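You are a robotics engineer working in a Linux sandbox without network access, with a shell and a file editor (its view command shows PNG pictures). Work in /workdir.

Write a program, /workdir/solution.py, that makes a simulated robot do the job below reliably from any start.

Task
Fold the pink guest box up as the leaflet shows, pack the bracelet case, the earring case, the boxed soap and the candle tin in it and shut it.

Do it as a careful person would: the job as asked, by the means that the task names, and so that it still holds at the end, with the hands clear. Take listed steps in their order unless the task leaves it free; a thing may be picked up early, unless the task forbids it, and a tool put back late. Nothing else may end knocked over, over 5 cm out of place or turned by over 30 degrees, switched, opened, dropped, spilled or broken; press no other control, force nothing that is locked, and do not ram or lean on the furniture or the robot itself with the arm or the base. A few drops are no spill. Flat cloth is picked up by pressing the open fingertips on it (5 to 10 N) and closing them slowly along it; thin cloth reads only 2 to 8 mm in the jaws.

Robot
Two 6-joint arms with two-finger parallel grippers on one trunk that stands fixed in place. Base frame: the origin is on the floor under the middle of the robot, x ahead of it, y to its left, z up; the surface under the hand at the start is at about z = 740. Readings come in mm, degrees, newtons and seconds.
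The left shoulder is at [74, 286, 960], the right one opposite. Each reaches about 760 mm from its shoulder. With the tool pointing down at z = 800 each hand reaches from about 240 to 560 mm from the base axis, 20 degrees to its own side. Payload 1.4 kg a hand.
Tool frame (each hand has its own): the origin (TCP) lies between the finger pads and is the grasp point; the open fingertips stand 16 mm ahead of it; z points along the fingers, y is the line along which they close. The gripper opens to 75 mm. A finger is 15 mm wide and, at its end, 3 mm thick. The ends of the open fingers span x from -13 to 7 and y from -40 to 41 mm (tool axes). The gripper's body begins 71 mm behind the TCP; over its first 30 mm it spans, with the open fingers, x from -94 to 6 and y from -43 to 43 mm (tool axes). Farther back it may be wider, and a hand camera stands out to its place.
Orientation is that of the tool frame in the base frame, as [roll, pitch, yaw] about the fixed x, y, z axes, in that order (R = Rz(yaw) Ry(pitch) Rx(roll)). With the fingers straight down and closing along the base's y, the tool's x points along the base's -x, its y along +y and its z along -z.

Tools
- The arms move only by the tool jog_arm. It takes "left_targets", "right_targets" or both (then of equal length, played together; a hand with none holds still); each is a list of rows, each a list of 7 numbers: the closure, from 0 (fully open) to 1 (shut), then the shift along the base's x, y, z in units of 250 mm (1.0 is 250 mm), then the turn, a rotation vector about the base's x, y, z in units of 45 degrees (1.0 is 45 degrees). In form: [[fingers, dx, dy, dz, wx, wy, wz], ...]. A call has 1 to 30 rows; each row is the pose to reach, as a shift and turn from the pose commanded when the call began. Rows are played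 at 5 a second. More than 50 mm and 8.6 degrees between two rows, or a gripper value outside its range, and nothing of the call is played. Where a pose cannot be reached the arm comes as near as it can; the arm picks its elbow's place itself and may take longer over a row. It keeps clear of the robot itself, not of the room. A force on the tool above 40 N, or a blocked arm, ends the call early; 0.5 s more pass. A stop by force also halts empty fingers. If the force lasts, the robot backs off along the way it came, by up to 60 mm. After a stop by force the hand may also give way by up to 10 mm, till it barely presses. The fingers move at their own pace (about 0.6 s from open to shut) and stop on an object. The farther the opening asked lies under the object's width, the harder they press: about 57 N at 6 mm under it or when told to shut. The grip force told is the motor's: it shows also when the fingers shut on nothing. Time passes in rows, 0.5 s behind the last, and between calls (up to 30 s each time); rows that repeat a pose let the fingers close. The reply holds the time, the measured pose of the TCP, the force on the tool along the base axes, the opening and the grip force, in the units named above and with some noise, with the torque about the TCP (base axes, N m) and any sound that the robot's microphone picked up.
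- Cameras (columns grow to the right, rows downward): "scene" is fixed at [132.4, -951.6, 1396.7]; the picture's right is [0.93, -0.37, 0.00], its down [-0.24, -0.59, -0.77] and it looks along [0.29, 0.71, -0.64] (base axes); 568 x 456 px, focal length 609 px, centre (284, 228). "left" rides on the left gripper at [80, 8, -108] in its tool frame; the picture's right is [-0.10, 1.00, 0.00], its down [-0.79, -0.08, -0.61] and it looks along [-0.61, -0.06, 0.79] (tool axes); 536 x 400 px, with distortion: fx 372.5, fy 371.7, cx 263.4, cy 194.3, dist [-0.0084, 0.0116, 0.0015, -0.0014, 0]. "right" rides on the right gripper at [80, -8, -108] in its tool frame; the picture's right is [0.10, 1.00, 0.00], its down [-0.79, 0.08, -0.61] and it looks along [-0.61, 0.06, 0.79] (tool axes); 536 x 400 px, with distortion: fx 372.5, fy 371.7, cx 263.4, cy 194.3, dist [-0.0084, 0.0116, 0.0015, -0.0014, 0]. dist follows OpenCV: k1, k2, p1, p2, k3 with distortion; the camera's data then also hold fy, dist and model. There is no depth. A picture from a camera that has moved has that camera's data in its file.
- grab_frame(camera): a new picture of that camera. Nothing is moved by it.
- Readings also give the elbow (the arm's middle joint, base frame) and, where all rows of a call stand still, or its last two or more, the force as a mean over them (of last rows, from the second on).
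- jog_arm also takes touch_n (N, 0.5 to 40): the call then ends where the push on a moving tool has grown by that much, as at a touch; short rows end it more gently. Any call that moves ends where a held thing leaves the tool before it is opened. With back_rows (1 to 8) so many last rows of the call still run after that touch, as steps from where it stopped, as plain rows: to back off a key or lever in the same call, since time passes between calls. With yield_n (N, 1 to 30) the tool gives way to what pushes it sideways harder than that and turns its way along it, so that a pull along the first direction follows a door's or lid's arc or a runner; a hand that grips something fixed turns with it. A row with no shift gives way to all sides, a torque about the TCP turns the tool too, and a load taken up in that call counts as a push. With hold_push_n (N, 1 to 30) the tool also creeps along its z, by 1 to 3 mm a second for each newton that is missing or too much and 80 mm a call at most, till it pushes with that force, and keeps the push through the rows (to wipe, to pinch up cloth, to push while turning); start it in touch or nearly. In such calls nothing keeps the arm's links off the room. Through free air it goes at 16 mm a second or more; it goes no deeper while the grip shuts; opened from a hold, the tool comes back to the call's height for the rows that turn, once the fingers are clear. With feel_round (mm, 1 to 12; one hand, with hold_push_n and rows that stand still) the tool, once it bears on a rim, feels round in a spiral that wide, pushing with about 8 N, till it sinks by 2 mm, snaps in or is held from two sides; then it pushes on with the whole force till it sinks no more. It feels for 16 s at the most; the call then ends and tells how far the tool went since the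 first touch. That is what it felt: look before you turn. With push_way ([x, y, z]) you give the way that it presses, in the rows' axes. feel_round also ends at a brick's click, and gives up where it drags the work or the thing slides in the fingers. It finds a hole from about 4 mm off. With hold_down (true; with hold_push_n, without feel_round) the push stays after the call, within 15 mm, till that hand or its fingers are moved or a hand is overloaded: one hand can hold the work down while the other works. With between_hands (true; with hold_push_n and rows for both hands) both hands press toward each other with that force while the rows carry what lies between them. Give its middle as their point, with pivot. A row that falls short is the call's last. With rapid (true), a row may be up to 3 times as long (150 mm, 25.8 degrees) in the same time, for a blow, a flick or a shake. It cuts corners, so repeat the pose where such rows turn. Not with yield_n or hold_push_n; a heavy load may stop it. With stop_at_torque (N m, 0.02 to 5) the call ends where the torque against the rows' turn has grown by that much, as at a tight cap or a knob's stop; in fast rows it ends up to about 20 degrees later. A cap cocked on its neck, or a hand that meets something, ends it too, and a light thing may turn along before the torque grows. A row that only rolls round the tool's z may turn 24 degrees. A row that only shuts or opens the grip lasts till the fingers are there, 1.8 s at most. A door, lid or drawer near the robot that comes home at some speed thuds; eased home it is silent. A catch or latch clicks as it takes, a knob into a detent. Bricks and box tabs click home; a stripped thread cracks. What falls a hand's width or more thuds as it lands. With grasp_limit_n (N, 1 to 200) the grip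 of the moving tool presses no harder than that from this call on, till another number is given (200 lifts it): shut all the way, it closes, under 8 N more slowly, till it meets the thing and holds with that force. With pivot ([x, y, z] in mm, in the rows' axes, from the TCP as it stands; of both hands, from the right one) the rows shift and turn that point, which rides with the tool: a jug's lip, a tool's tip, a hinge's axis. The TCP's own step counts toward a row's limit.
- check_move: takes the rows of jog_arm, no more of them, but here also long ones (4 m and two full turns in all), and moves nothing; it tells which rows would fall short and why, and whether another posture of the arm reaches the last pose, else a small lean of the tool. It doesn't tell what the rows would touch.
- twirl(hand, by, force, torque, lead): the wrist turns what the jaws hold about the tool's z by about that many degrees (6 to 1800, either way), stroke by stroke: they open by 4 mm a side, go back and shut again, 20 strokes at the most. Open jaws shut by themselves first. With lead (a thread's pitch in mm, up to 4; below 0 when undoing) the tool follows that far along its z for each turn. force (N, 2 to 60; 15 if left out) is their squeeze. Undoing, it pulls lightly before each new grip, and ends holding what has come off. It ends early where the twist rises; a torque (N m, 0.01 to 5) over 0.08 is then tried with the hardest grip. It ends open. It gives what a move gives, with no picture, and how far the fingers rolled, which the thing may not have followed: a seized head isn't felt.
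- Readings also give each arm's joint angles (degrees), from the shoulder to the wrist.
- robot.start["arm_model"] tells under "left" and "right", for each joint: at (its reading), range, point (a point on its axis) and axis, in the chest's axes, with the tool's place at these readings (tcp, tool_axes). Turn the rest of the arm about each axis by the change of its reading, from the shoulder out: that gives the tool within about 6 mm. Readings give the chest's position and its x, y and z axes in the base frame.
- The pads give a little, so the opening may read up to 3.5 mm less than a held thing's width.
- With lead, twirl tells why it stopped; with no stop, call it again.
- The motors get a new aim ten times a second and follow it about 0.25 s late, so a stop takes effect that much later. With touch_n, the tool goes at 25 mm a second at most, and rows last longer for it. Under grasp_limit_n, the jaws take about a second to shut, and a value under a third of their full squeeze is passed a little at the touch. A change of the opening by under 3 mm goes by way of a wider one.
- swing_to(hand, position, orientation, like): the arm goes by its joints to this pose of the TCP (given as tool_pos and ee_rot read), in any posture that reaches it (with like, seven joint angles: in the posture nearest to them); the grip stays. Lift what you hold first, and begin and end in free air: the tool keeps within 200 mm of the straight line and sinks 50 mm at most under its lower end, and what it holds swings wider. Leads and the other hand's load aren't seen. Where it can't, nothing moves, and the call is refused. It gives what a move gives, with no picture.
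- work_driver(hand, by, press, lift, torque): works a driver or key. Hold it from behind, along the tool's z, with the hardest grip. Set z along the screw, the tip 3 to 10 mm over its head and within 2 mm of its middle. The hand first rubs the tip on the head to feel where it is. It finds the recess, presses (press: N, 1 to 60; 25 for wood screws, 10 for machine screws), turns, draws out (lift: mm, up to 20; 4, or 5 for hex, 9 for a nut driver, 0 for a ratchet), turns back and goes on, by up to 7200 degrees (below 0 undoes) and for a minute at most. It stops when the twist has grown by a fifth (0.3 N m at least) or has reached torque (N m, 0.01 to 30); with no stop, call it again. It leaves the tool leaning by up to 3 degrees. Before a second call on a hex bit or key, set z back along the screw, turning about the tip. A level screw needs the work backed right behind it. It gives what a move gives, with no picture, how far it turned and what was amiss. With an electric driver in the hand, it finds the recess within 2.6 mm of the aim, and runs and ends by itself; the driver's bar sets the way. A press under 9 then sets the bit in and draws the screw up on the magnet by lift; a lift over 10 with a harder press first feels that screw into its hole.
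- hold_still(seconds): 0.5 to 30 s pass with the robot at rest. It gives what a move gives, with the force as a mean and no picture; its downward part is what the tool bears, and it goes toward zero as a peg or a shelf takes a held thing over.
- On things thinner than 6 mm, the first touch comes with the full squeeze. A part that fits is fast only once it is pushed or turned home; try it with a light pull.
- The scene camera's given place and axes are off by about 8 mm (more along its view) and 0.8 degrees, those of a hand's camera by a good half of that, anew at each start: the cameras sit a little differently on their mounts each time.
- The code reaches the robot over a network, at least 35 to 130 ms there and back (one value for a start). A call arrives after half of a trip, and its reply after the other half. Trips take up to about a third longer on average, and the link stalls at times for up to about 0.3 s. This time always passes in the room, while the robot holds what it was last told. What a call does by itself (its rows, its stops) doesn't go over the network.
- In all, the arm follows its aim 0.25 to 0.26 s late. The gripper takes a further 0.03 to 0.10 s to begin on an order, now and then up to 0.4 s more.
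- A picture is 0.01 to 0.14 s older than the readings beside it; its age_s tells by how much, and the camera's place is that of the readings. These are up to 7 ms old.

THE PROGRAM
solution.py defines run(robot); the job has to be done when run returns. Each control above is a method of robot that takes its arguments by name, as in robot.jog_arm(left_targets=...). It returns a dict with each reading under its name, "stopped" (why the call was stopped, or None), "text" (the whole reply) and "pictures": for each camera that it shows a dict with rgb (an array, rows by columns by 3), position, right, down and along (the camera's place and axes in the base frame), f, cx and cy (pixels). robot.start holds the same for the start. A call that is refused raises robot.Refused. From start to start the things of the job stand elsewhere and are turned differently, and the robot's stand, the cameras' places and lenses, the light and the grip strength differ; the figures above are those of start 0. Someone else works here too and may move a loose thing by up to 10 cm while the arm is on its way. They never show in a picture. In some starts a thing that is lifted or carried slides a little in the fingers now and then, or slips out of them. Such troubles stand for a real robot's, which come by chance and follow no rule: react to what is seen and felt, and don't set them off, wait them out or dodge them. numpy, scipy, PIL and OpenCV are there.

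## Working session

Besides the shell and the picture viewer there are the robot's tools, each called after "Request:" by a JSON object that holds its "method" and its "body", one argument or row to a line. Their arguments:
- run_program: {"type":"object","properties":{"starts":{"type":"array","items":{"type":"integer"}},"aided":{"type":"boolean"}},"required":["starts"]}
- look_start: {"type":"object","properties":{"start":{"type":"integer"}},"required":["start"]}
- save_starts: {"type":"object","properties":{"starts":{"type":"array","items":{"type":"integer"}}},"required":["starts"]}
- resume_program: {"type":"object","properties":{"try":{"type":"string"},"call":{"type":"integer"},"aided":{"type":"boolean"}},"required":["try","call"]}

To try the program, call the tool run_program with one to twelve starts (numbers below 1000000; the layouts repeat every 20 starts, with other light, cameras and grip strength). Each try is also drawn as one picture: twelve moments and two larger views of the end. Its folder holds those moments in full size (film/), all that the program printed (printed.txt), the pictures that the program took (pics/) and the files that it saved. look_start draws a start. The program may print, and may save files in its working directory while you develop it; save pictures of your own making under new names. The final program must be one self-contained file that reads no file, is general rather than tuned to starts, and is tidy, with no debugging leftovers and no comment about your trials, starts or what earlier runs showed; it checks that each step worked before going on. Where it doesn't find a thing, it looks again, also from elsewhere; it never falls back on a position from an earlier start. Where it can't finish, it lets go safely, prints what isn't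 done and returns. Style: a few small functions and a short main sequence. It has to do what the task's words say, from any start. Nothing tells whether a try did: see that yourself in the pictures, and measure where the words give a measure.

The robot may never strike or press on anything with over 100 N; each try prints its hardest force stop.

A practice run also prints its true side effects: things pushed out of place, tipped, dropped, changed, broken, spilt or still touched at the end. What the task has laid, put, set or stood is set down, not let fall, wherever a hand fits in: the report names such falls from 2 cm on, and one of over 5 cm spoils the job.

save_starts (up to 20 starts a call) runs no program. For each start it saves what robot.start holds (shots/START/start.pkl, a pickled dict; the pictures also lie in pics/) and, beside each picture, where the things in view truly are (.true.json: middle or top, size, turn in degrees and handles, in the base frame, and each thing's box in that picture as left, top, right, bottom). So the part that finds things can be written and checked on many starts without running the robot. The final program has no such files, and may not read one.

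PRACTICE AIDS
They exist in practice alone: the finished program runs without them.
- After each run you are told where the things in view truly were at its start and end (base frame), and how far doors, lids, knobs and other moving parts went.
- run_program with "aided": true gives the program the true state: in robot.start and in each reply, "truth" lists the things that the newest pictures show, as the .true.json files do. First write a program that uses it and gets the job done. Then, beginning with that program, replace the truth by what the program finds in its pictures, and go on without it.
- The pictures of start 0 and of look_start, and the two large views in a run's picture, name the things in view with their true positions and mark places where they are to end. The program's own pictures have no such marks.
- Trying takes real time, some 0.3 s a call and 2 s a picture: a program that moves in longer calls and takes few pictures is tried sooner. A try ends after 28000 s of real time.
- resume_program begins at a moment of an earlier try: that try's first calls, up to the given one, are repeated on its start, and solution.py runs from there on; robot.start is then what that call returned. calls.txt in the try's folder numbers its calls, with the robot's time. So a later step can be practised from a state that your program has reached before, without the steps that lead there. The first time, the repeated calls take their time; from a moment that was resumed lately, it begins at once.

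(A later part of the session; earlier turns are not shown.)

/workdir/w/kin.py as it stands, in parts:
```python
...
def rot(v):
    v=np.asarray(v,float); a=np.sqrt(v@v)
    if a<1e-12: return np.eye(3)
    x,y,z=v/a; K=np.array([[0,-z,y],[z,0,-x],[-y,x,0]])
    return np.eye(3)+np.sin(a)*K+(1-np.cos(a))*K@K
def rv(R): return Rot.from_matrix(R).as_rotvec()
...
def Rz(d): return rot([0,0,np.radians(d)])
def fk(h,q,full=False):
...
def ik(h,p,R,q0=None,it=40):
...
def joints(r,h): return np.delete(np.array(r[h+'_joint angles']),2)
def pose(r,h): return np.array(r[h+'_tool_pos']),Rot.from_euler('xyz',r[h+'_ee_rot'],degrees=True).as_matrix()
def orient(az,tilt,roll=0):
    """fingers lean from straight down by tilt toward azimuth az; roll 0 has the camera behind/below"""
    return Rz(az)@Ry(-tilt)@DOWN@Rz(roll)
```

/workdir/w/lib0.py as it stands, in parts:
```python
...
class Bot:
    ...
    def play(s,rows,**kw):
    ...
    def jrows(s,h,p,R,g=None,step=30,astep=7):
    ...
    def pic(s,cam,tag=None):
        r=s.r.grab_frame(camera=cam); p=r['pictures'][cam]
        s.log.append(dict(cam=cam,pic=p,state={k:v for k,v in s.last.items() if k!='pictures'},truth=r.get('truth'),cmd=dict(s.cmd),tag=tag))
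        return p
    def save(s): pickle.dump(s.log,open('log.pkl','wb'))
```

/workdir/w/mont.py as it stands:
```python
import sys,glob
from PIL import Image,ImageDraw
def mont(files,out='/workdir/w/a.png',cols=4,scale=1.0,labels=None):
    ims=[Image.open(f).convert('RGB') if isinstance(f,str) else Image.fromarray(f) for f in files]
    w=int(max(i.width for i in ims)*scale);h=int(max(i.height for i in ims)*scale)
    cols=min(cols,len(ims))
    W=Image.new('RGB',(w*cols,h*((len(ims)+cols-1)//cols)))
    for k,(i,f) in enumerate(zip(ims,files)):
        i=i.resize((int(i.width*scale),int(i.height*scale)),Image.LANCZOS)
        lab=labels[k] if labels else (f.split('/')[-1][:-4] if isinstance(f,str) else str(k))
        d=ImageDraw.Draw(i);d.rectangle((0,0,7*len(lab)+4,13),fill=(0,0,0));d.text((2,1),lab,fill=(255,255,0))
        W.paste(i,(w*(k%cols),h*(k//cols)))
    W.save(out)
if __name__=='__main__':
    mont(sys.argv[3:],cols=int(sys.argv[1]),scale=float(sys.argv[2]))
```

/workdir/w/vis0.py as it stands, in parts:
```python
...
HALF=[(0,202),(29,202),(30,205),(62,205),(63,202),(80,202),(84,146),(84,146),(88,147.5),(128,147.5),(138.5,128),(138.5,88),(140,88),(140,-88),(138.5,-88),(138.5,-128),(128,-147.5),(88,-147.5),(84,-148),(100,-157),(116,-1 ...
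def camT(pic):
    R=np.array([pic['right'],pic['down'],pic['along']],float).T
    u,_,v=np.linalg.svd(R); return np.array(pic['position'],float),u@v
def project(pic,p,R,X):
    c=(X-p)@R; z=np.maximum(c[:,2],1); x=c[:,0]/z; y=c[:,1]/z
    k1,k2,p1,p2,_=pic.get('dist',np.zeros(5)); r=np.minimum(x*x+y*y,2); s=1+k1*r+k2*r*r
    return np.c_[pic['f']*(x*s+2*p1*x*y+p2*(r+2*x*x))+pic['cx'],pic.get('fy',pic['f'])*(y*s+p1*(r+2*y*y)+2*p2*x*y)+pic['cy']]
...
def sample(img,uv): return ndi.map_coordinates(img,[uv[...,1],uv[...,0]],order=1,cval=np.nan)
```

View /workdir/w/a.png

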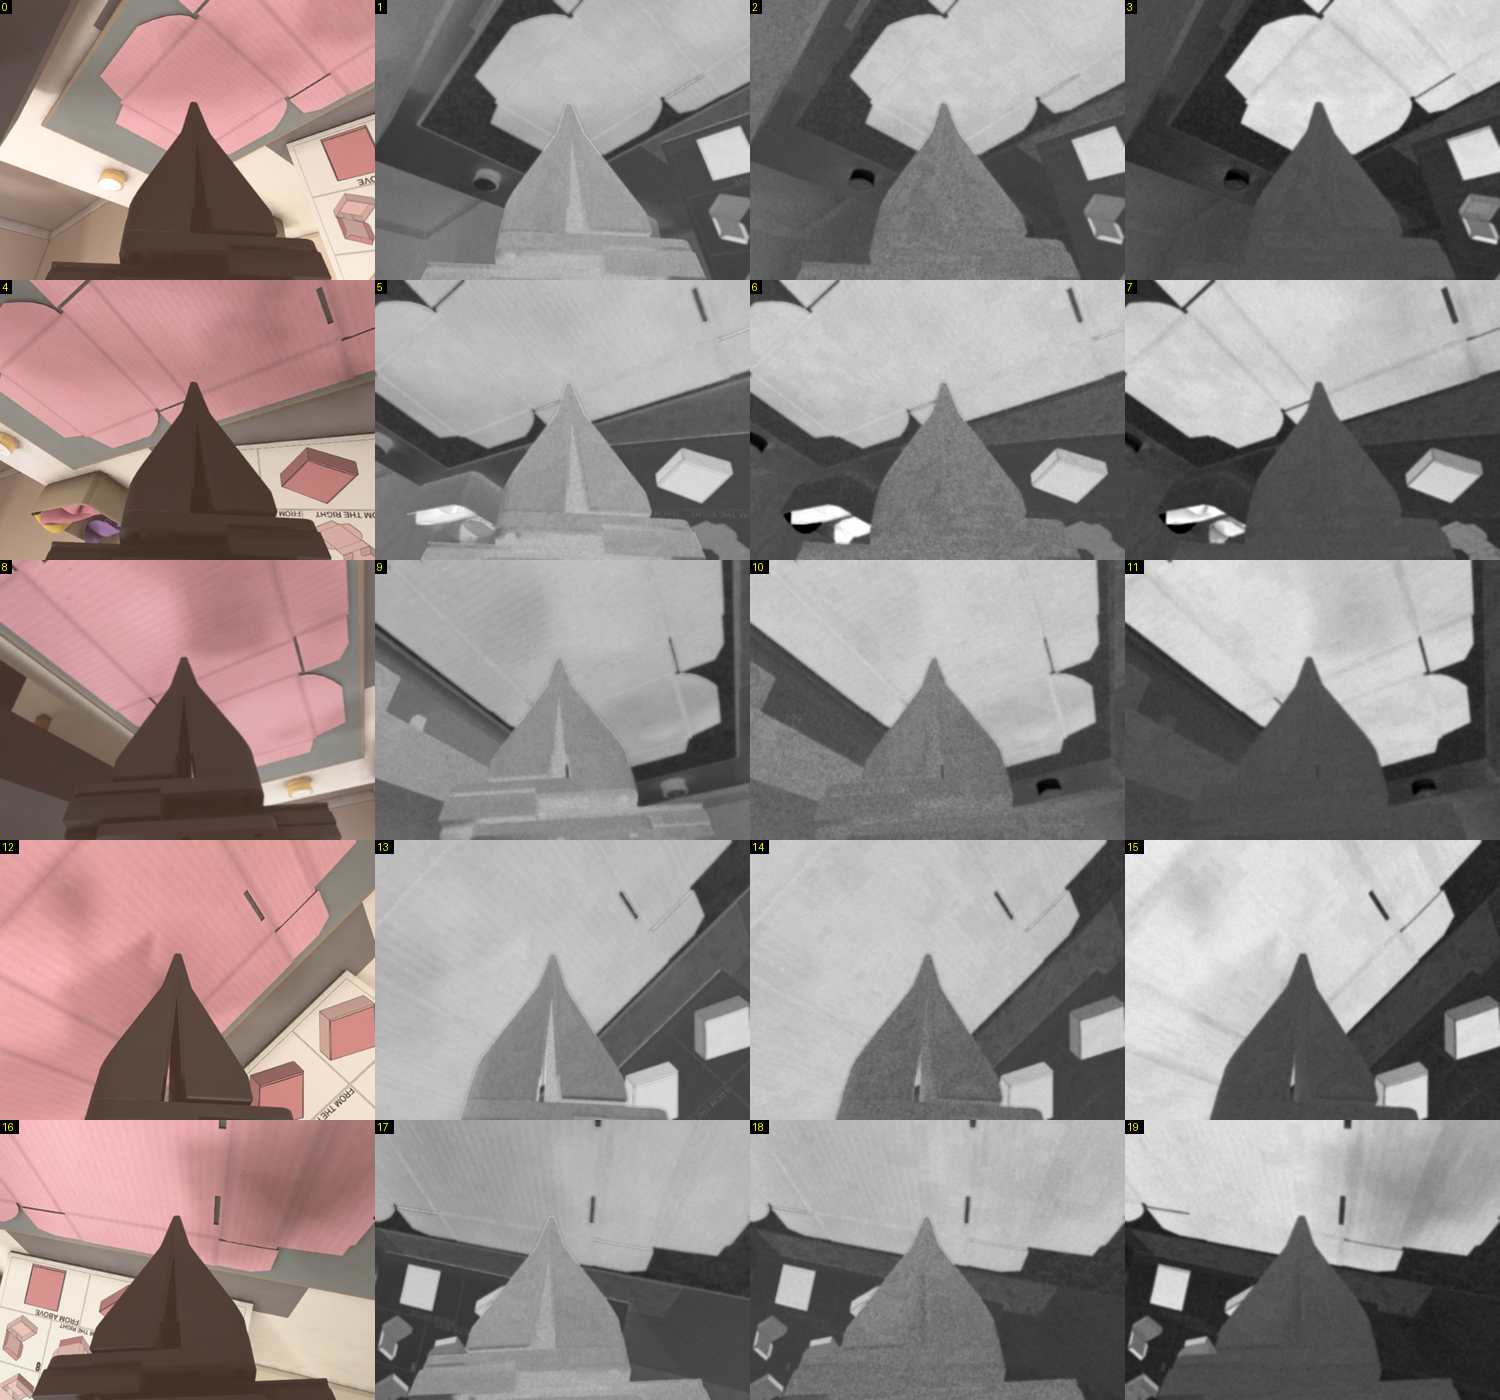

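```bash
cd /workdir; cat >> w/vis0.py <<'E'
def chans(pic):
    a=cv2.GaussianBlur(pic['rgb'].astype(np.float32),(0,0),0.7)
    pink=cv2.GaussianBlur(a[...,0]+a[...,2]-2*a[...,1],(0,0),0.6); lum=a.mean(2)
    dark=(a.max(2)<112)&(pink<26)
    dark=ndi.binary_opening(dark,np.ones((9,9)))
    bad=ndi.binary_dilation(dark,iterations=5)
    pink[bad]=np.nan; lum[bad]=np.nan
    return pink,lum
def segs_to_points(segs,step=4):
    X=[];T=[];K=[];I=[]
    for i,(a,b,k) in enumerate(segs):
        a=np.array(a,float);b=np.array(b,float);L=np.linalg.norm(b-a)
        if L<6: continue
        for t in np.linspace(2.5,L-2.5,max(1,int(L/step))):
            for m in (1,-1):
                d=(b-a)/L; x=a+d*t
                n=np.array([-d[1],d[0]])
                X.append([x[0]*m,x[1],0]);T.append([n[0]*m,n[1],0]);K.append(k);I.append(i)
    return np.array(X),np.array(T),np.array(K),np.array(I)
def measure(pic,ch,p,R,X,N,K,rng):
    """offset in px along the image normal; N points outward of the pink"""
    pink,lum=ch
    uv=project(pic,p,R,X); tn=project(pic,p,R,X+np.cross(N,[0,0,1]))-uv; out=project(pic,p,R,X+N)-uv
    n=np.c_[-tn[:,1],tn[:,0]]; n/=np.linalg.norm(n,axis=1)[:,None]+1e-9; sc=(n*out).sum(1); n*=np.sign(sc)[:,None]; sc=abs(sc)
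    tn/=np.linalg.norm(tn,axis=1)[:,None]+1e-9
    s=np.arange(-rng-5,rng+5.1,0.5)
    G=uv[:,None]+n[:,None]*s[None,:,None]
    P=sum(sample(pink,G+tn[:,None]*o) for o in (-1.5,0,1.5))/3; Lm=sum(sample(lum,G+tn[:,None]*o) for o in (-3,-1.5,0,1.5,3))/5
    Pf=np.nan_to_num(P);Lf=np.where(np.isnan(Lm),np.nanmean(Lm),Lm)
    edge=-ndi.gaussian_filter1d(Pf,2,axis=1,order=1)*5/30
    slit=ndi.gaussian_filter1d(Lf,3,axis=1,order=2)*25/15
    crease=ndi.gaussian_filter1d(Lf,4,axis=1,order=2)*16/1.0
    S=np.where((K==0)[:,None],edge,np.where((K==1)[:,None],slit,crease))
    inv=ndi.maximum_filter1d(np.isnan(P)|np.isnan(Lm),13,axis=1); S[inv]=0; S[:,:10]=0;S[:,-10:]=0
    j=np.argmax(S*np.exp(-(s/(1.5*rng))**2),1).clip(1,len(s)-2); i=np.arange(len(j))
    a,b,c=S[i,j-1],S[i,j],S[i,j+1]
    off=s[j]+0.5*np.clip(0.5*(a-c)/np.minimum(a-2*b+c,-1e-6),-1,1)
    ok=(b>0.45)&(a>0)&(c>0)&(((X-p)@R)[:,2]>30)
    return uv+n*off[:,None],n,ok,sc
def fitpose(pic,ch,p,R,X,N,K,ranges=(40,40,25,15,8,5,3,3),prior=(25,0.1)):
    p0,R0=p.copy(),R.copy()
    for rng in ranges:
        m,n,ok,sc=measure(pic,ch,p,R,X,N,K,rng)
        if rng>8: ok&=K<2
        for it in range(4):
            f=lambda d: ((project(pic,p+d[:3],rot(d[3:])@R,X[ok])-m[ok])*n[ok]).sum(1)
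            r=f(np.zeros(6)); J=np.array([(f(np.eye(6)[k]*e)-r)/e for k,e in enumerate([.1]*3+[1e-3]*3)]).T
            sg=max(0.4,rng/8); w=1/(1+(r/sg)**2)/sg**2*np.where(K[ok]==2,0.3,1)/10
            Pm=np.diag([prior[0]**-2]*3+[prior[1]**-2]*3); H=J.T@(J*w[:,None])+Pm
            d=-np.linalg.solve(H,J.T@(w*r)+Pm@np.r_[p-p0,rv(R@R0.T)])
            p=p+d[:3];R=rot(d[3:])@R
    return p,R,H,(m,n,ok,sc,r)
E
cat > w/t2.py <<'E'
import sys; sys.path.insert(0,'w')
from vis0 import *; from mont import mont; import pickle
def boxframe(truth):
    d={t['name']:t for t in truth}; c=np.array(d['pink guest box']['centre']); c[2]=752
    a=[]
    for n,y in [('lid',-144.7),('lid flap',-318),('front wall',91.6),('inner wall',151.3),('wall top',144.6)]:
        if 'pink guest box '+n in d:
            v=np.array(d['pink guest box '+n]['pivot'])-c; a.append((y,v[0]))
    a=np.array(a); return c,Rz(np.degrees(-(a[:,0]@a[:,1])/(a[:,0]@a[:,0])))
if __name__=='__main__':
  segs=[(a,b,0) for a,b in zip(HALF,HALF[1:]) if not (a==(84,146) or a==(88,147.5) and 0 or a==(88,-147.5))]
  segs+=[((87,91),(87,143),1),((87,-91),(87,-143),1),((30,85),(64,85),1),((86.5,-85),(86.5,85),2),((0,-91.6),(84,-91.6),2),((0,-144.7),(80,-144.7),2),((0,-318),(76,-318),2),((82,-152),(82,-308),2),((92,88),(136,88),2),((92,-88),(136,-88),2),((0,91.6),(26,91.6),2)]
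  D=[]
  for run in ['003_start17','003_start6']:
    L=pickle.load(open(f'runs/{run}/log.pkl','rb'))
    c,B=boxframe(sum([e['truth'] for e in L],[]))
    for e in L:
        p,R=camT(e['pic']); D.append(dict(e,run=run,p0=B.T@(p-c),R0=B.T@R,ch=chans(e['pic']),c=c,B=B))
  for e in D: e['p'],e['R']=e['p0'],e['R0']
  for rnd in range(5):
    X,N,K,I=segs_to_points(segs); res=[[] for _ in segs]
    for e in D:
        e['p'],e['R'],e['H'],(m,n,ok,sc,r)=fitpose(e['pic'],e['ch'],e['p'],e['R'],X,N,K,**({} if rnd==0 else dict(ranges=(8,5,3))))
        e['fit']=(m,ok,r); e['q']=np.median(abs(r))
        if e['q']<1:
          for i,x,rr,s_ in zip(I[ok],X[ok],r,sc[ok]):
            if s_>0.8: res[i].append((abs(x[0]),x[1],-rr/s_))
    print(rnd,np.percentile([e['q'] for e in D],[10,50,90,100]))
    new=[]
    for (a,b,k),rs in zip(segs,res):
        a=np.array(a,float);b=np.array(b,float)
        if len(rs)>15 and not (k==2 and (a[0] in(86.5,) or a[1] in(-318,91.6,-91.6))) :
            rs=np.array(rs); Ln=np.linalg.norm(b-a); d=(b-a)/Ln; n=np.array([-d[1],d[0]]); t=(rs[:,:2]-a)@d/Ln
            if abs(d).min()<1e-6 or Ln<15: o=np.median(rs[:,2]);a=a+n*o;b=b+n*o
            else:
                o1=np.median(rs[t<.5,2]);o2=np.median(rs[t>=.5,2]); a=a+n*(1.5*o1-.5*o2);b=b+n*(1.5*o2-.5*o1)
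        new.append((a,b,k))
        if rnd==4: print(k,a.round(1),b.round(1),len(rs),np.median(np.array(rs)[:,2]).round(2) if len(rs) else '')
    segs=new
  ims=[]
  for e in D[::6][:12]:
    im=e['pic']['rgb'].copy()
    for u in project(e['pic'],e['p0'],e['R0'],X): cv2.circle(im,tuple(int(round(x)) for x in u),1,(0,0,255),-1)
    for u in project(e['pic'],e['p'],e['R'],X): cv2.circle(im,tuple(int(round(x)) for x in u),1,(0,255,0),-1)
    ims.append(im)
  mont(ims,cols=4,scale=0.8)
  for e in D: e.pop('ch')
  pickle.dump((D,segs),open('w/D.pkl','wb'))
E
time python3 w/t2.py
```

```text
0 [0.16 0.23 0.31 0.53]
1 [0.12 0.15 0.21 0.44]
2 [0.11 0.13 0.2  0.39]
3 [0.1  0.13 0.18 0.38]
4 [0.1  0.12 0.17 0.37]
0 [  0.  202.4] [ 29.  202.4] 53 0.09
0 [ 29. 202.] [ 30. 205.] 0 
0 [ 30.  205.4] [ 62.  205.4] 115 0.1
0 [ 62. 205.] [ 63. 202.] 0 
0 [ 63.  202.5] [ 80.  202.5] 62 0.08
0 [ 81.2 202.1] [ 84.2 146. ] 388 0.03
0 [ 88.  148.2] [128.  148.2] 262 0.05
0 [128.2 147.6] [138.1 127.8] 114 0.03
0 [137.9 128. ] [137.9  88. ] 388 0.0
0 [138.5  88. ] [140.  88.] 0 
0 [139.9  88. ] [139.9 -88. ] 2507 -0.01
0 [140. -88.] [138.5 -88. ] 0 
0 [138.1 -88. ] [ 138.1 -128. ] 484 -0.02
0 [ 138.2 -127.8] [ 128.4 -147.7] 212 0.01
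0 [ 128.  -148.1] [  88.  -148.1] 500 0.08
0 [  83.  -149.8] [  99.8 -157.4] 256 -0.06
0 [  99.7 -157.3] [ 115.6 -176.4] 370 -0.06
0 [ 115.3 -176.4] [ 126.9 -198.6] 287 -0.06
0 [ 127.8 -198. ] [ 127.8 -295. ] 525 -0.04
0 [ 127.8 -294.4] [  84.  -311.9] 79 -0.01
0 [  84. -312.] [  84. -319.] 14 -0.31
0 [  84. -319.] [  78. -319.] 6 0.23
0 [  78. -319.] [  66.2 -363.8] 88 -0.02
0 [  67.  -364.2] [   0.  -364.2] 59 -0.0
1 [89. 91.] [ 89. 143.] 762 -0.01
1 [ 88.5 -91. ] [  88.5 -143. ] 1027 -0.02
1 [30. 85.] [64. 85.] 645 -0.0
2 [ 86.5 -85. ] [86.5 85. ] 3985 -0.05
2 [  0.  -91.6] [ 84.  -91.6] 2228 0.09
2 [   0.  -144.9] [  80.  -144.9] 1494 -0.06
2 [   0. -318.] [  76. -318.] 150 0.05
2 [  82.3 -152. ] [  82.3 -308. ] 1602 -0.03
2 [92.  87.7] [136.   87.7] 677 0.01
2 [ 92.  -88.3] [136.  -88.3] 784 -0.07
2 [ 0.  91.6] [26.  91.6] 485 0.12
real	2m1.488s
user	1m59.164s
sys	0m2.259s
```

View /workdir/w/a.png

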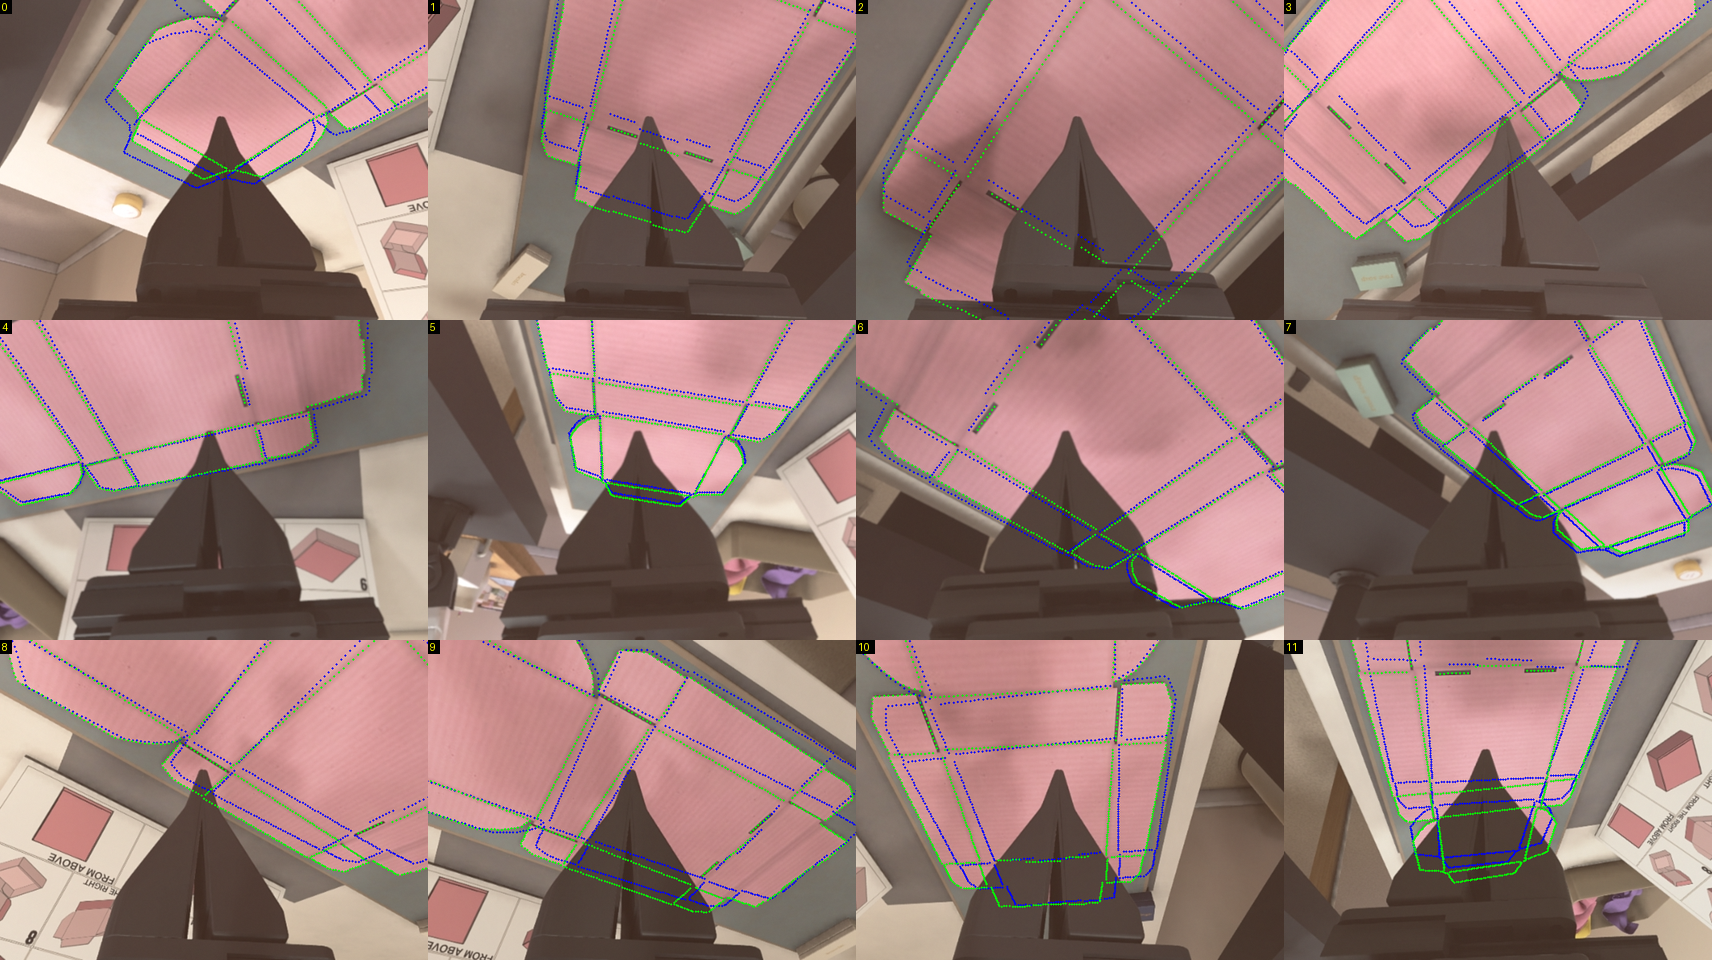

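```bash
cd /workdir; cat > w/t3.py <<'E'
import sys; sys.path.insert(0,'w')
from vis0 import *; import pickle
from scipy.optimize import least_squares
D,segs=pickle.load(open('w/D.pkl','rb'))
def grav(h,q):
    p,R,A,P=fk(h,q,True)
    pts=[(P[1]+P[2])/2,(P[2]+P[3])/2,P[3],P[4],p+R@[-44,0,-100]]; ms=[1.3,1.0,.4,.4,0.8]; first=[1,2,3,4,5]
    t=np.zeros(6)
    for x,m,k in zip(pts,ms,first):
        for j in range(k+1): t[j]+=A[j]@np.cross(x-P[j],[0,0,-9.81*m])/1000
    return t
def cam(e,x,mode):
    h=e['cam']; q=e['qj']
    dq=x[:6].copy()
    if mode>=1: dq+=x[12:18]*e['g']
    if mode>=2: dq+=x[18:24]*np.tanh(e['g']/0.05)
    p,R=fk(h,q+dq)
    mp,mR=e['mount']
    return p+R@(mp+x[6:9]),R@rot(np.radians(x[9:12]))@mR,p,R
for run in ['003_start17','003_start6']:
  for h in ['right','left']:
    E=[e for e in D if e['run']==run and e['cam']==h]
    for e in E:
        tp,tR=pose(e['state'],h); cp,cR=camT(e['pic']); e['qj']=ik(h,tp,tR,joints(e['state'],h))[0]; e['g']=grav(h,e['qj'])
        e['mount']=(tR.T@(cp-tp),tR.T@cR)
    mp=np.mean([e['mount'][0] for e in E],0); mR=Rot.from_matrix([e['mount'][1] for e in E]).mean().as_matrix()
    print(run,h,'mount',mp,np.std([e['mount'][0] for e in E],0), np.degrees(rv(mR)))
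    for e in E: e['mount']=(mp,mR)
    for mode in range(3):
        def res(x,raw=False):
            out=[]
            for e in E:
                cp,cR,_,_=cam(e,x,mode); B=e['B']
                d=np.r_[B.T@(cp-e['c'])-e['p'],rv(B.T@cR@e['R'].T)]
                # error of the point at the finger tip
                arm=e['R']@mR.T@(-mp)
                if raw: out.append(np.r_[d[:3]+np.cross(d[3:],arm),np.degrees(d[3:])]); continue
                C=np.linalg.inv(e['H'])+np.diag([.3**2]*3+[np.radians(.1)**2]*3)
                out.append(np.linalg.cholesky(np.linalg.inv(C)).T@d)
            if raw: return np.array(out)
            return np.r_[np.concatenate(out),x/np.array([3]*6+[6]*3+[1]*3+[3]*6+[2]*6)]
        s=least_squares(res,np.zeros(24),loss='soft_l1'); r=res(s.x,True)
        print(' mode',mode,'cost %.0f'%s.cost,'rms',r.std(0),'\n    off',s.x[:6],'mount',s.x[6:12],'\n    flex',s.x[12:18],'lash',s.x[18:])
E
time python3 w/t3.py
```

```text
003_start17 right mount [  79.7    -7.6  -108.27] [0.29 0.34 0.23] [-30.58 -27.71  81.06]
 mode 0 cost 257 rms [2.68 2.55 2.73 0.24 0.22 0.21] 
    off [-0.06  1.57 -2.44  3.07  1.79 -0.61] mount [-3.35 -4.81  3.65 -0.33  0.06  0.17] 
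    flex [0. 0. 0. 0. 0. 0.] lash [0. 0. 0. 0. 0. 0.]
 mode 1 cost 210 rms [2.01 2.45 2.15 0.32 0.39 0.2 ] 
    off [-0.15  2.53 -4.25  3.31  1.74 -0.67] mount [-1.87 -4.8   5.01 -0.38 -0.01  0.16] 
    flex [-0.   -0.09  0.25  0.58 -0.05  0.  ] lash [0. 0. 0. 0. 0. 0.]
 mode 2 cost 208 rms [1.99 2.44 2.07 0.33 0.37 0.2 ] 
    off [-0.16  1.77 -3.3   3.24  1.72 -0.68] mount [-1.86 -4.74  5.09 -0.35 -0.01  0.16] 
    flex [ 0.   -0.09  0.3   0.03  0.05  0.  ] lash [ 0.    0.72 -1.13  0.17 -0.02  0.  ]
003_start17 left mount [  79.99    8.08 -107.14] [0.25 0.2  0.21] [-28.44 -31.35  91.72]
 mode 0 cost 92 rms [0.81 1.49 0.8  0.11 0.17 0.19] 
    off [-0.7   0.52  0.02  0.48  0.03 -1.22] mount [-2.64 -1.6  -7.53 -0.2   0.09  0.21] 
    flex [0. 0. 0. 0. 0. 0.] lash [0. 0. 0. 0. 0. 0.]
 mode 1 cost 85 rms [0.69 1.47 0.8  0.11 0.11 0.19] 
    off [-0.68  0.41 -0.91  0.7   0.05 -1.21] mount [-2.5  -1.57 -6.25 -0.2   0.02  0.21] 
    flex [-0.    0.01  0.14  0.55  0.43  0.  ] lash [0. 0. 0. 0. 0. 0.]
 mode 2 cost 82 rms [0.68 1.36 0.82 0.1  0.1  0.19] 
    off [-0.66  0.3  -0.34  0.7   0.08 -1.19] mount [-2.47 -1.44 -6.06 -0.19 -0.    0.2 ] 
    flex [-0.    0.    0.06  0.16  1.22 -0.  ] lash [-0.    0.13 -0.15  0.14 -0.12  0.  ]
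003_start6 right mount [  79.51   -7.65 -108.29] [0.37 0.56 0.21] [-30.55 -27.72  81.04]
 mode 0 cost 143 rms [1.27 1.15 2.54 0.25 0.37 0.16] 
    off [ 0.42  0.55 -0.01 -0.18  0.44 -2.5 ] mount [ 2.08  3.68  4.95 -0.08 -0.4  -0.45] 
    flex [0. 0. 0. 0. 0. 0.] lash [0. 0. 0. 0. 0. 0.]
 mode 1 cost 139 rms [1.19 1.13 2.53 0.24 0.38 0.16] 
    off [ 0.47  0.6  -0.88 -0.04  0.49 -2.45] mount [ 1.98  3.38  5.79 -0.11 -0.38 -0.43] 
    flex [-0.   -0.01  0.14  0.33  0.45  0.  ] lash [0. 0. 0. 0. 0. 0.]
 mode 2 cost 138 rms [1.23 1.11 2.53 0.25 0.38 0.16] 
    off [ 0.48  0.43 -0.53 -0.09  0.52 -2.44] mount [ 1.93  3.44  5.7  -0.13 -0.37 -0.43] 
    flex [-0.   -0.02  0.12  0.06  0.87  0.  ] lash [ 0.    0.19 -0.24  0.12 -0.06  0.  ]
003_start6 left mount [  79.73    7.82 -107.2 ] [0.19 0.2  0.17] [-28.46 -31.38  91.7 ]
 mode 0 cost 107 rms [1.21 1.58 0.97 0.19 0.21 0.15] 
    off [ 1.08  0.88 -1.23  1.17  3.73 -2.52] mount [-7.57  3.91  0.89  0.4   0.02  0.  ] 
    flex [0. 0. 0. 0. 0. 0.] lash [0. 0. 0. 0. 0. 0.]
 mode 1 cost 95 rms [1.08 1.39 0.94 0.2  0.28 0.15] 
    off [ 1.08  0.59 -0.74  1.24  3.68 -2.51] mount [-7.49  3.62  2.51  0.37  0.06  0.01] 
    flex [-0.    0.02 -0.13  0.85  0.02  0.  ] lash [0. 0. 0. 0. 0. 0.]
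 mode 2 cost 94 rms [1.07 1.38 0.94 0.2  0.28 0.15] 
    off [ 1.09  0.42 -0.49  1.22  3.66 -2.51] mount [-7.51  3.74  2.45  0.35  0.07  0.01] 
    flex [ 0.    0.02 -0.14  0.78 -0.82 -0.  ] lash [-0.    0.18 -0.22  0.06  0.15  0.  ]
real	1m14.786s
user	1m14.589s
sys	0m0.223s
```

```bash
cd /workdir; cat > w/t4.py <<'E'
import sys; sys.path.insert(0,'w')
from vis0 import *; import pickle
D,segs=pickle.load(open('w/D.pkl','rb'))
exec(open('w/t3.py').read().split('D,segs')[1].split('\n',1)[1].split('def cam')[0])
def sk(v): return np.array([[0,-v[2],v[1]],[v[2],0,-v[0]],[-v[1],v[0],0]])
for run in ['003_start17','003_start6']:
  for h in ['right','left']:
    E=[e for e in D if e['run']==run and e['cam']==h]; prev=None
    for e in E:
        tp,tR=pose(e['state'],h); cp,cR=camT(e['pic']); e['qj']=joints(e['state'],h); e['g']=grav(h,e['qj'])
        e['mount']=(tR.T@(cp-tp),tR.T@cR); e['dir']=np.zeros(6) if prev is None else np.tanh((e['qj']-prev)/2); prev=e['qj']
    mp=np.mean([e['mount'][0] for e in E],0); mR=Rot.from_matrix([e['mount'][1] for e in E]).mean().as_matrix()
    rows=[]
    for e in E:
        p,R,A,P=fk(h,e['qj'],True); cp,cR=camT(e['pic']); p,R=cp-cR@mR.T@mp,cR@mR.T
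        B=e['B']; tR=B@e['R']@mR.T; tp=B@e['p']+e['c']-tR@mp
        y=np.r_[tp-p,np.degrees(rv(tR@R.T))]
        Jq=np.vstack([np.radians(np.cross(A,p-P).T),A.T])
        blocks={'off':(Jq,3),'mt':(np.vstack([R,np.zeros((3,3))]),6),'mr':(np.vstack([np.radians(sk(R@mp)@R),R]),.6),
          'flex':(Jq*e['g'],1),'dir':(Jq*e['dir'],1),'lash':(Jq*np.tanh(e['g']/.05),1),
          'base':(np.vstack([np.c_[np.eye(3),-np.radians(sk(p-e['c']))],np.c_[np.zeros((3,3)),np.eye(3)]]),np.array([5,5,5,1,1,1])),
          'gain':(Jq*(e['qj']-[20,30,90,50,90,0])/60,1),
          'len':(np.vstack([np.array([(P[k+1]-P[k])/np.linalg.norm(P[k+1]-P[k]) for k in (1,2,3)]).T,np.zeros((3,3))]),3),
          'sin':(np.c_[Jq*np.sin(np.radians(e['qj'])),Jq*np.cos(np.radians(e['qj']))],1)}
        M=np.eye(6); M[:3,3:]=-sk(tp-(B@e['p']+e['c'])); M[3:]*=180/np.pi; Bb=np.kron(np.eye(2),B)
        C=M@Bb@np.linalg.inv(e['H'])@Bb.T@M.T+np.diag([.3**2]*3+[.08**2]*3)
        rows.append((y,blocks,np.linalg.cholesky(np.linalg.inv(C)).T,np.sqrt(np.diag(C))))
    print(run,h,'mean err',np.mean([r[0] for r in rows],0),'sd',np.std([r[0] for r in rows],0),'meas',np.median([r[3] for r in rows],0))
    for extra in [[],['base'],['flex'],['dir'],['gain'],['len'],['sin'],['base','dir'],['base','dir','flex','lash']]:
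        ks=['off','mt','mr']+extra
        Js=[np.hstack([r[1][k][0] for k in ks]) for r in rows]; sg=np.concatenate([np.ones(rows[0][1][k][0].shape[1])*rows[0][1][k][1] for k in ks])
        A_=np.vstack([r[2]@J for r,J in zip(rows,Js)]+[np.diag(1/sg)]); y=np.concatenate([r[2]@r[0] for r in rows]+[0*sg])
        x=np.linalg.lstsq(A_,y,rcond=None)[0]; r=np.array([r[0]-J@x for r,J in zip(rows,Js)])
        print('  ',extra,'chi %.0f'%((A_@x-y)**2).sum(),'mad',1.48*np.median(abs(r),0), x[12:] if len(extra)<3 else '')
E
time python3 w/t4.py
```

```text
003_start17 right mean err [ 6.88 -6.03 -1.52 -2.68  0.6   0.29] sd [4.17 3.29 2.97 0.44 0.6  0.26] meas [0.69 0.62 0.61 0.15 0.2  0.12]
   [] chi 2936 mad [2.23 2.69 1.95 0.4  0.15 0.21] []
   ['base'] chi 304 mad [1.06 0.85 0.52 0.18 0.24 0.12] [ 8.87  4.96 -2.56 -0.63 -0.66  0.63]
   ['flex'] chi 1623 mad [1.78 2.41 1.77 0.59 0.42 0.18] [-0.   -0.09 -0.34  1.43  0.11 -0.  ]
   ['dir'] chi 1884 mad [1.4  2.53 2.07 0.33 0.27 0.15] [-0.32 -0.14  0.1  -0.15 -0.04  0.1 ]
   ['gain'] chi 1207 mad [1.06 1.82 1.74 0.49 0.47 0.18] [-1.03 -0.51  0.23 -0.98 -0.58  0.09]
   ['len'] chi 1256 mad [1.19 1.35 1.89 0.21 0.46 0.21] [  1.51   8.12 -10.  ]
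   ['sin'] chi 1178 mad [1.33 1.57 1.76 0.51 0.5  0.21] [-0.41 -0.54 -0.5  -0.39 -0.03  0.13  1.13  0.23 -0.03  0.92  0.59  0.08]
   ['base', 'dir'] chi 160 mad [0.47 0.51 0.53 0.13 0.15 0.09] [ 8.06  4.32 -4.29 -0.6  -0.57  0.6  -0.16 -0.03 -0.03 -0.1  -0.03 -0.01]
   ['base', 'dir', 'flex', 'lash'] chi 79 mad [0.46 0.38 0.59 0.07 0.16 0.09] 
003_start17 left mean err [ 1.34  3.91  3.95  0.95  0.35 -0.67] sd [2.24 1.62 0.95 0.39 0.19 0.17] meas [0.7  0.55 0.53 0.14 0.19 0.11]
   [] chi 555 mad [0.87 1.16 0.71 0.14 0.14 0.23] []
   ['base'] chi 254 mad [0.71 0.92 0.66 0.15 0.16 0.21] [ 4.45 -1.68  0.64  0.04 -0.99 -0.6 ]
   ['flex'] chi 484 mad [0.72 1.42 0.7  0.13 0.15 0.23] [ 0.    0.01  0.18  0.5  -0.    0.  ]
   ['dir'] chi 309 mad [0.64 0.61 0.74 0.15 0.17 0.14] [-0.16 -0.02  0.01 -0.09  0.01 -0.04]
   ['gain'] chi 453 mad [0.71 0.98 0.89 0.15 0.15 0.26] [-0.56 -0.4  -0.32 -0.44 -0.1  -0.06]
   ['len'] chi 522 mad [0.92 1.43 0.92 0.14 0.15 0.23] [-0.63  1.02 -3.21]
   ['sin'] chi 381 mad [0.66 0.84 0.81 0.09 0.18 0.15] [-1.18  0.03 -0.52  1.3  -0.84  0.05 -0.21  0.7   0.22  1.4   0.26 -0.51]
   ['base', 'dir'] chi 96 mad [0.64 0.61 0.64 0.11 0.13 0.05] [ 3.67 -0.93 -2.19  0.14 -0.85 -0.58 -0.16  0.   -0.03 -0.07 -0.03 -0.06]
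   ['base', 'dir', 'flex', 'lash'] chi 58 mad [0.41 0.5  0.42 0.07 0.1  0.05] 
003_start6 right mean err [-1.5   3.05 -6.98 -1.   -0.46  3.09] sd [1.54 1.81 2.59 0.61 0.66 0.26] meas [0.66 0.55 0.62 0.14 0.17 0.11]
   [] chi 946 mad [1.27 1.09 1.73 0.21 0.42 0.18] []
   ['base'] chi 518 mad [0.38 0.93 0.56 0.12 0.18 0.16] [ 2.73  1.61  0.88 -0.35 -0.95  0.07]
   ['flex'] chi 931 mad [1.14 1.04 1.66 0.24 0.39 0.19] [-0.    0.    0.11  0.13  0.24  0.  ]
   ['dir'] chi 840 mad [1.39 0.86 1.79 0.21 0.41 0.1 ] [-0.11 -0.04 -0.03 -0.02 -0.07 -0.01]
   ['gain'] chi 844 mad [1.27 1.05 1.7  0.27 0.31 0.19] [-0.47 -0.65 -0.58 -0.44 -0.21  0.07]
   ['len'] chi 920 mad [1.07 1.1  1.57 0.24 0.34 0.18] [-1.44  0.13  0.59]
   ['sin'] chi 828 mad [1.13 0.91 1.79 0.26 0.31 0.19] [ 0.09 -0.67  0.54 -0.69 -0.37  0.11  1.2   0.01  0.46 -0.07  0.21  0.13]
   ['base', 'dir'] chi 429 mad [0.38 0.5  0.54 0.12 0.13 0.07] [ 1.58  0.87  0.27 -0.39 -0.91  0.05 -0.11 -0.02 -0.04 -0.04 -0.06 -0.02]
   ['base', 'dir', 'flex', 'lash'] chi 383 mad [0.42 0.38 0.68 0.08 0.15 0.08] 
003_start6 left mean err [ 6.47 -2.58  0.08  3.84 -1.78 -2.55] sd [3.68 5.77 4.83 0.42 0.4  0.66] meas [0.73 0.57 0.57 0.13 0.2  0.12]
   [] chi 647 mad [1.25 1.58 1.04 0.26 0.3  0.17] []
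   ['base'] chi 268 mad [0.9  1.15 0.85 0.2  0.21 0.15] [ 5.29 -4.65  3.84  0.11 -0.76 -0.04]
   ['flex'] chi 489 mad [0.99 1.45 0.79 0.22 0.22 0.19] [ 0.    0.01 -0.11  0.85 -0.28 -0.  ]
   ['dir'] chi 347 mad [0.88 0.91 0.8  0.2  0.12 0.17] [-0.18 -0.08 -0.04 -0.1  -0.05 -0.07]
   ['gain'] chi 382 mad [1.04 1.16 0.64 0.15 0.18 0.22] [-0.83  0.18  0.28 -0.17 -0.05 -0.03]
   ['len'] chi 422 mad [0.83 1.39 0.64 0.15 0.22 0.17] [ 1.55  2.27 -4.32]
   ['sin'] chi 360 mad [0.77 1.12 0.56 0.12 0.18 0.23] [-1.44 -0.11  0.08  0.6  -0.84  0.01 -0.37 -0.42 -0.27  0.73  0.05 -0.18]
   ['base', 'dir'] chi 131 mad [0.49 0.57 0.78 0.1  0.18 0.08] [ 4.58 -3.97  2.79  0.03 -0.81 -0.07 -0.15 -0.03 -0.02 -0.05 -0.05 -0.06]
   ['base', 'dir', 'flex', 'lash'] chi 86 mad [0.39 0.49 0.57 0.06 0.14 0.06] 
real	0m1.371s
user	0m1.205s
sys	0m0.249s
```

```bash
cd /workdir; pip list 2>/dev/null | head -30; cat > w/t5.py <<'E'
import sys; sys.path.insert(0,'w')
from vis0 import *; import pickle
D,segs=pickle.load(open('w/D.pkl','rb'))
exec(open('w/t3.py').read().split('D,segs')[1].split('\n',1)[1].split('def cam')[0])
for h in ['right','left']:
  Y=[];Dr=[];G=[]
  for run in ['003_start17','003_start6']:
    prev=None
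    for e in [e for e in D if e['run']==run and e['cam']==h]:
        q=joints(e['state'],h); qc=ik(h,*e['cmd'][h],q)[0]
        if prev is not None: Y.append(q-qc);Dr.append(qc-prev);G.append(grav(h,q))
        prev=q
  Y,Dr,G=map(np.array,(Y,Dr,G))
  for j in range(6):
    A=np.c_[np.ones(len(Y)),np.tanh(Dr[:,j]/2),G[:,j]]; x=np.linalg.lstsq(A,Y[:,j],rcond=None)[0]
    print(h,j,x,'sd',Y[:,j].std().round(2),'res',(Y[:,j]-A@x).std().round(2))
E
python3 w/t5.py
cat > solution.py <<'E'
import sys; sys.path.insert(0,'/workdir/w')
from lib0 import *
def run(robot):
    b=Bot(robot)
    T=np.array([360,-60,900.])
    # left camera looks at the right gripper, level view
    for g in (0,1):
      for k,(roll,tilt) in enumerate([(0,0),(-45,0),(-90,0),(45,0),(80,0)]):
        rows={'right':b.jrows('right',T+Rz(-roll)@[-44,0,0]+[44,0,0],orient(0,0,roll),g=g)}
        if g==0 and k==0: rows['left']=b.jrows('left',[370,110,900],orient(-90,45,0),g=0)
        b.play(rows); b.last=robot.hold_still(seconds=0.5)
        b.pic('left')
        if k==0: b.pic('right')
    b.save()
E
python3 - <<'E'
import sys; sys.path.insert(0,'/workdir/w')
from kin import *
print(ik('left',np.array([370,110,900.]),orient(-90,45,0)))
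T=np.array([360,-60,900.])
for roll in (0,-45,-90,45,80): print(ik('right',T+Rz(-roll)@[-44,0,0]+[44,0,0],orient(0,0,roll)))
E
```

```text
right 0 [-0.01 -0.08  0.  ] sd 0.12 res 0.09
right 1 [-0.17 -0.31  0.02] sd 0.33 res 0.18
right 2 [ 0.2  -0.19 -0.04] sd 0.34 res 0.28
right 3 [ 0.   -0.14  0.27] sd 0.3 res 0.23
right 4 [ 0.04 -0.13  0.52] sd 0.2 res 0.11
right 5 [-0.07 -0.23 -0.  ] sd 0.25 res 0.13
left 0 [-0.01 -0.11  0.  ] sd 0.14 res 0.09
left 1 [-0.11 -0.39  0.02] sd 0.39 res 0.15
left 2 [ 0.42 -0.19 -0.07] sd 0.3 res 0.24
left 3 [-0.04 -0.19  0.11] sd 0.3 res 0.23
left 4 [-0.   -0.23  0.02] sd 0.26 res 0.13
left 5 [-0.01 -0.27 -0.  ] sd 0.3 res 0.13
(array([ 18.47,  11.51, 115.47,  35.45,  47.88, -64.72]), 0.00020223396360406106)
(array([34.9 , 34.61, 77.59, 67.81, 90.  , 34.9 ]), 0.0001412994618976354)
(array([ 34.9 ,  34.61,  77.59,  67.81,  90.  , -10.1 ]), 0.0009910961230834455)
(array([ 34.9 ,  34.61,  77.59,  67.81,  90.  , -55.1 ]), 0.0007620119751097245)
(array([34.9 , 34.61, 77.59, 67.81, 90.  , 79.9 ]), 3.088063507509392e-05)
(array([ 34.9 ,  34.61,  77.59,  67.81,  90.  , 114.9 ]), 0.005339260194285142)
```

```bash
cd /workdir; sed -i 's/\[370,110,900\]/[380,125,885]/' solution.py
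```

```text
(no output)
```

Request:
{"method": "run_program", "body": {
  "starts": [17]
}}

```text
start 17: the program ran to its end; ended at 39 s after 32 calls; force stops 0; side effects: none; picture: runs/004_start17/film.png
truly, at the start (base frame, mm): pink guest box middle [348.0, -28.0, 750.0], turned 180.0 degrees; bracelet case middle [478.0, 340.0, 760.0], turned 69.0 degrees; pink guest box inside top [348.0, -30.0, 752.0], turned 180.0 degrees; earring case middle [278.0, 437.0, 753.0], turned -94.0 degrees; boxed soap middle [210.0, 180.0, 760.0], turned 60.0 degrees; candle tin middle [366.0, -557.0, 753.0], turned 57.0 degrees; pink guest box inner wall middle [348.0, 149.0, 750.0], turned to 0.0 degrees (shut 90.0, open 0.0); pink guest box wall top middle [348.0, 120.0, 750.0], turned to -0.0 degrees (shut 90.0, open 0.0); pink guest box front wall middle [348.0, 90.0, 750.0], turned to -0.0 degrees (shut 90.0, open 0.0); pink guest box lid flap middle [348.0, -368.0, 750.0], turned to 0.0 degrees (shut 90.0, open 0.0); pink guest box right front ear middle [235.0, 89.0, 750.0], turned to -0.0 degrees (shut 90.0, open 0.0); pink guest box left front ear middle [461.0, 89.0, 750.0], turned to -0.0 degrees (shut 90.0, open 0.0); pink guest box right lid wing middle [245.0, -263.0, 750.0], turned to 0.0 degrees (shut 90.0, open 0.0); pink guest box lid middle [348.0, -260.0, 750.0], turned to 0.0 degrees (shut 90.0, open 0.0); pink guest box right side middle [235.0, -28.0, 750.0], turned to 0.0 degrees (shut 90.0, open 0.0); packing board middle [348.0, -50.0, 744.0], turned -90.0 degrees
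truly, at the end (base frame, mm): pink guest box middle [348.0, -28.0, 750.0], turned 180.0 degrees; bracelet case middle [478.0, 340.0, 760.0], turned 69.0 degrees; pink guest box inside top [348.0, -30.0, 752.0], turned 180.0 degrees; earring case middle [278.0, 437.0, 753.0], turned -94.0 degrees; boxed soap middle [210.0, 180.0, 760.0], turned 60.0 degrees; candle tin middle [366.0, -557.0, 753.0], turned 57.0 degrees; pink guest box wall top middle [348.0, 120.0, 750.0], turned to -0.0 degrees (shut 90.0, open 0.0); pink guest box inner wall middle [348.0, 149.0, 750.0], turned to 0.0 degrees (shut 90.0, open 0.0); pink guest box front wall middle [348.0, 90.0, 750.0], turned to -0.0 degrees (shut 90.0, open 0.0); pink guest box left side middle [461.0, -28.0, 750.0], turned to 0.0 degrees (shut 90.0, open 0.0); pink guest box left front ear middle [461.0, 89.0, 750.0], turned to -0.0 degrees (shut 90.0, open 0.0); packing board middle [348.0, -50.0, 744.0], turned -90.0 degrees; pink guest box back wall middle [348.0, -147.0, 750.0], turned to -0.0 degrees (shut 90.0, open 0.0); pink guest box right front ear middle [235.0, 89.0, 750.0], turned to -0.0 degrees (shut 90.0, open 0.0); pink guest box left back ear middle [461.0, -146.0, 750.0], turned to 0.0 degrees (shut 90.0, open 0.0); pink guest box right side middle [235.0, -28.0, 750.0], turned to 0.0 degrees (shut 90.0, open 0.0)
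truly, parts that move: pink guest box inner wall turns from 90 (shut) to 0 (open) degrees: 0 at the start, 0 to 0 on the way, 0 at the end; pink guest box wall top turns from 90 (shut) to 0 (open) degrees: -0 at the start, -0 to -0 on the way, -0 at the end; pink guest box front wall turns from 90 (shut) to 0 (open) degrees: -0 at the start, -0 to -0 on the way, -0 at the end; pink guest box lid flap turns from 90 (shut) to 0 (open) degrees: 0 at the start, 0 to 0 on the way, 0 at the end; pink guest box right front ear turns from 90 (shut) to 0 (open) degrees: -0 at the start, -0 to -0 on the way, -0 at the end; pink guest box left front ear turns from 90 (shut) to 0 (open) degrees: -0 at the start, -0 to -0 on the way, -0 at the end; pink guest box right lid wing turns from 90 (shut) to 0 (open) degrees: 0 at the start, 0 to 0 on the way, 0 at the end; pink guest box lid turns from 90 (shut) to 0 (open) degrees: 0 at the start, 0 to 0 on the way, 0 at the end
```

```bash
cd /workdir; python3 - <<'E'
import sys,pickle; sys.path.insert(0,'w')
from mont import mont; import numpy as np
L=pickle.load(open('runs/004_start17/log.pkl','rb'))
ims=[(255*np.clip(e['pic']['rgb'][::-1,::-1]/200.,0,1)**1.0).astype(np.uint8)[90:,90:450] for e in L]
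mont(ims[:8],cols=4,scale=1.4)
E
```

```text
(no output)
```

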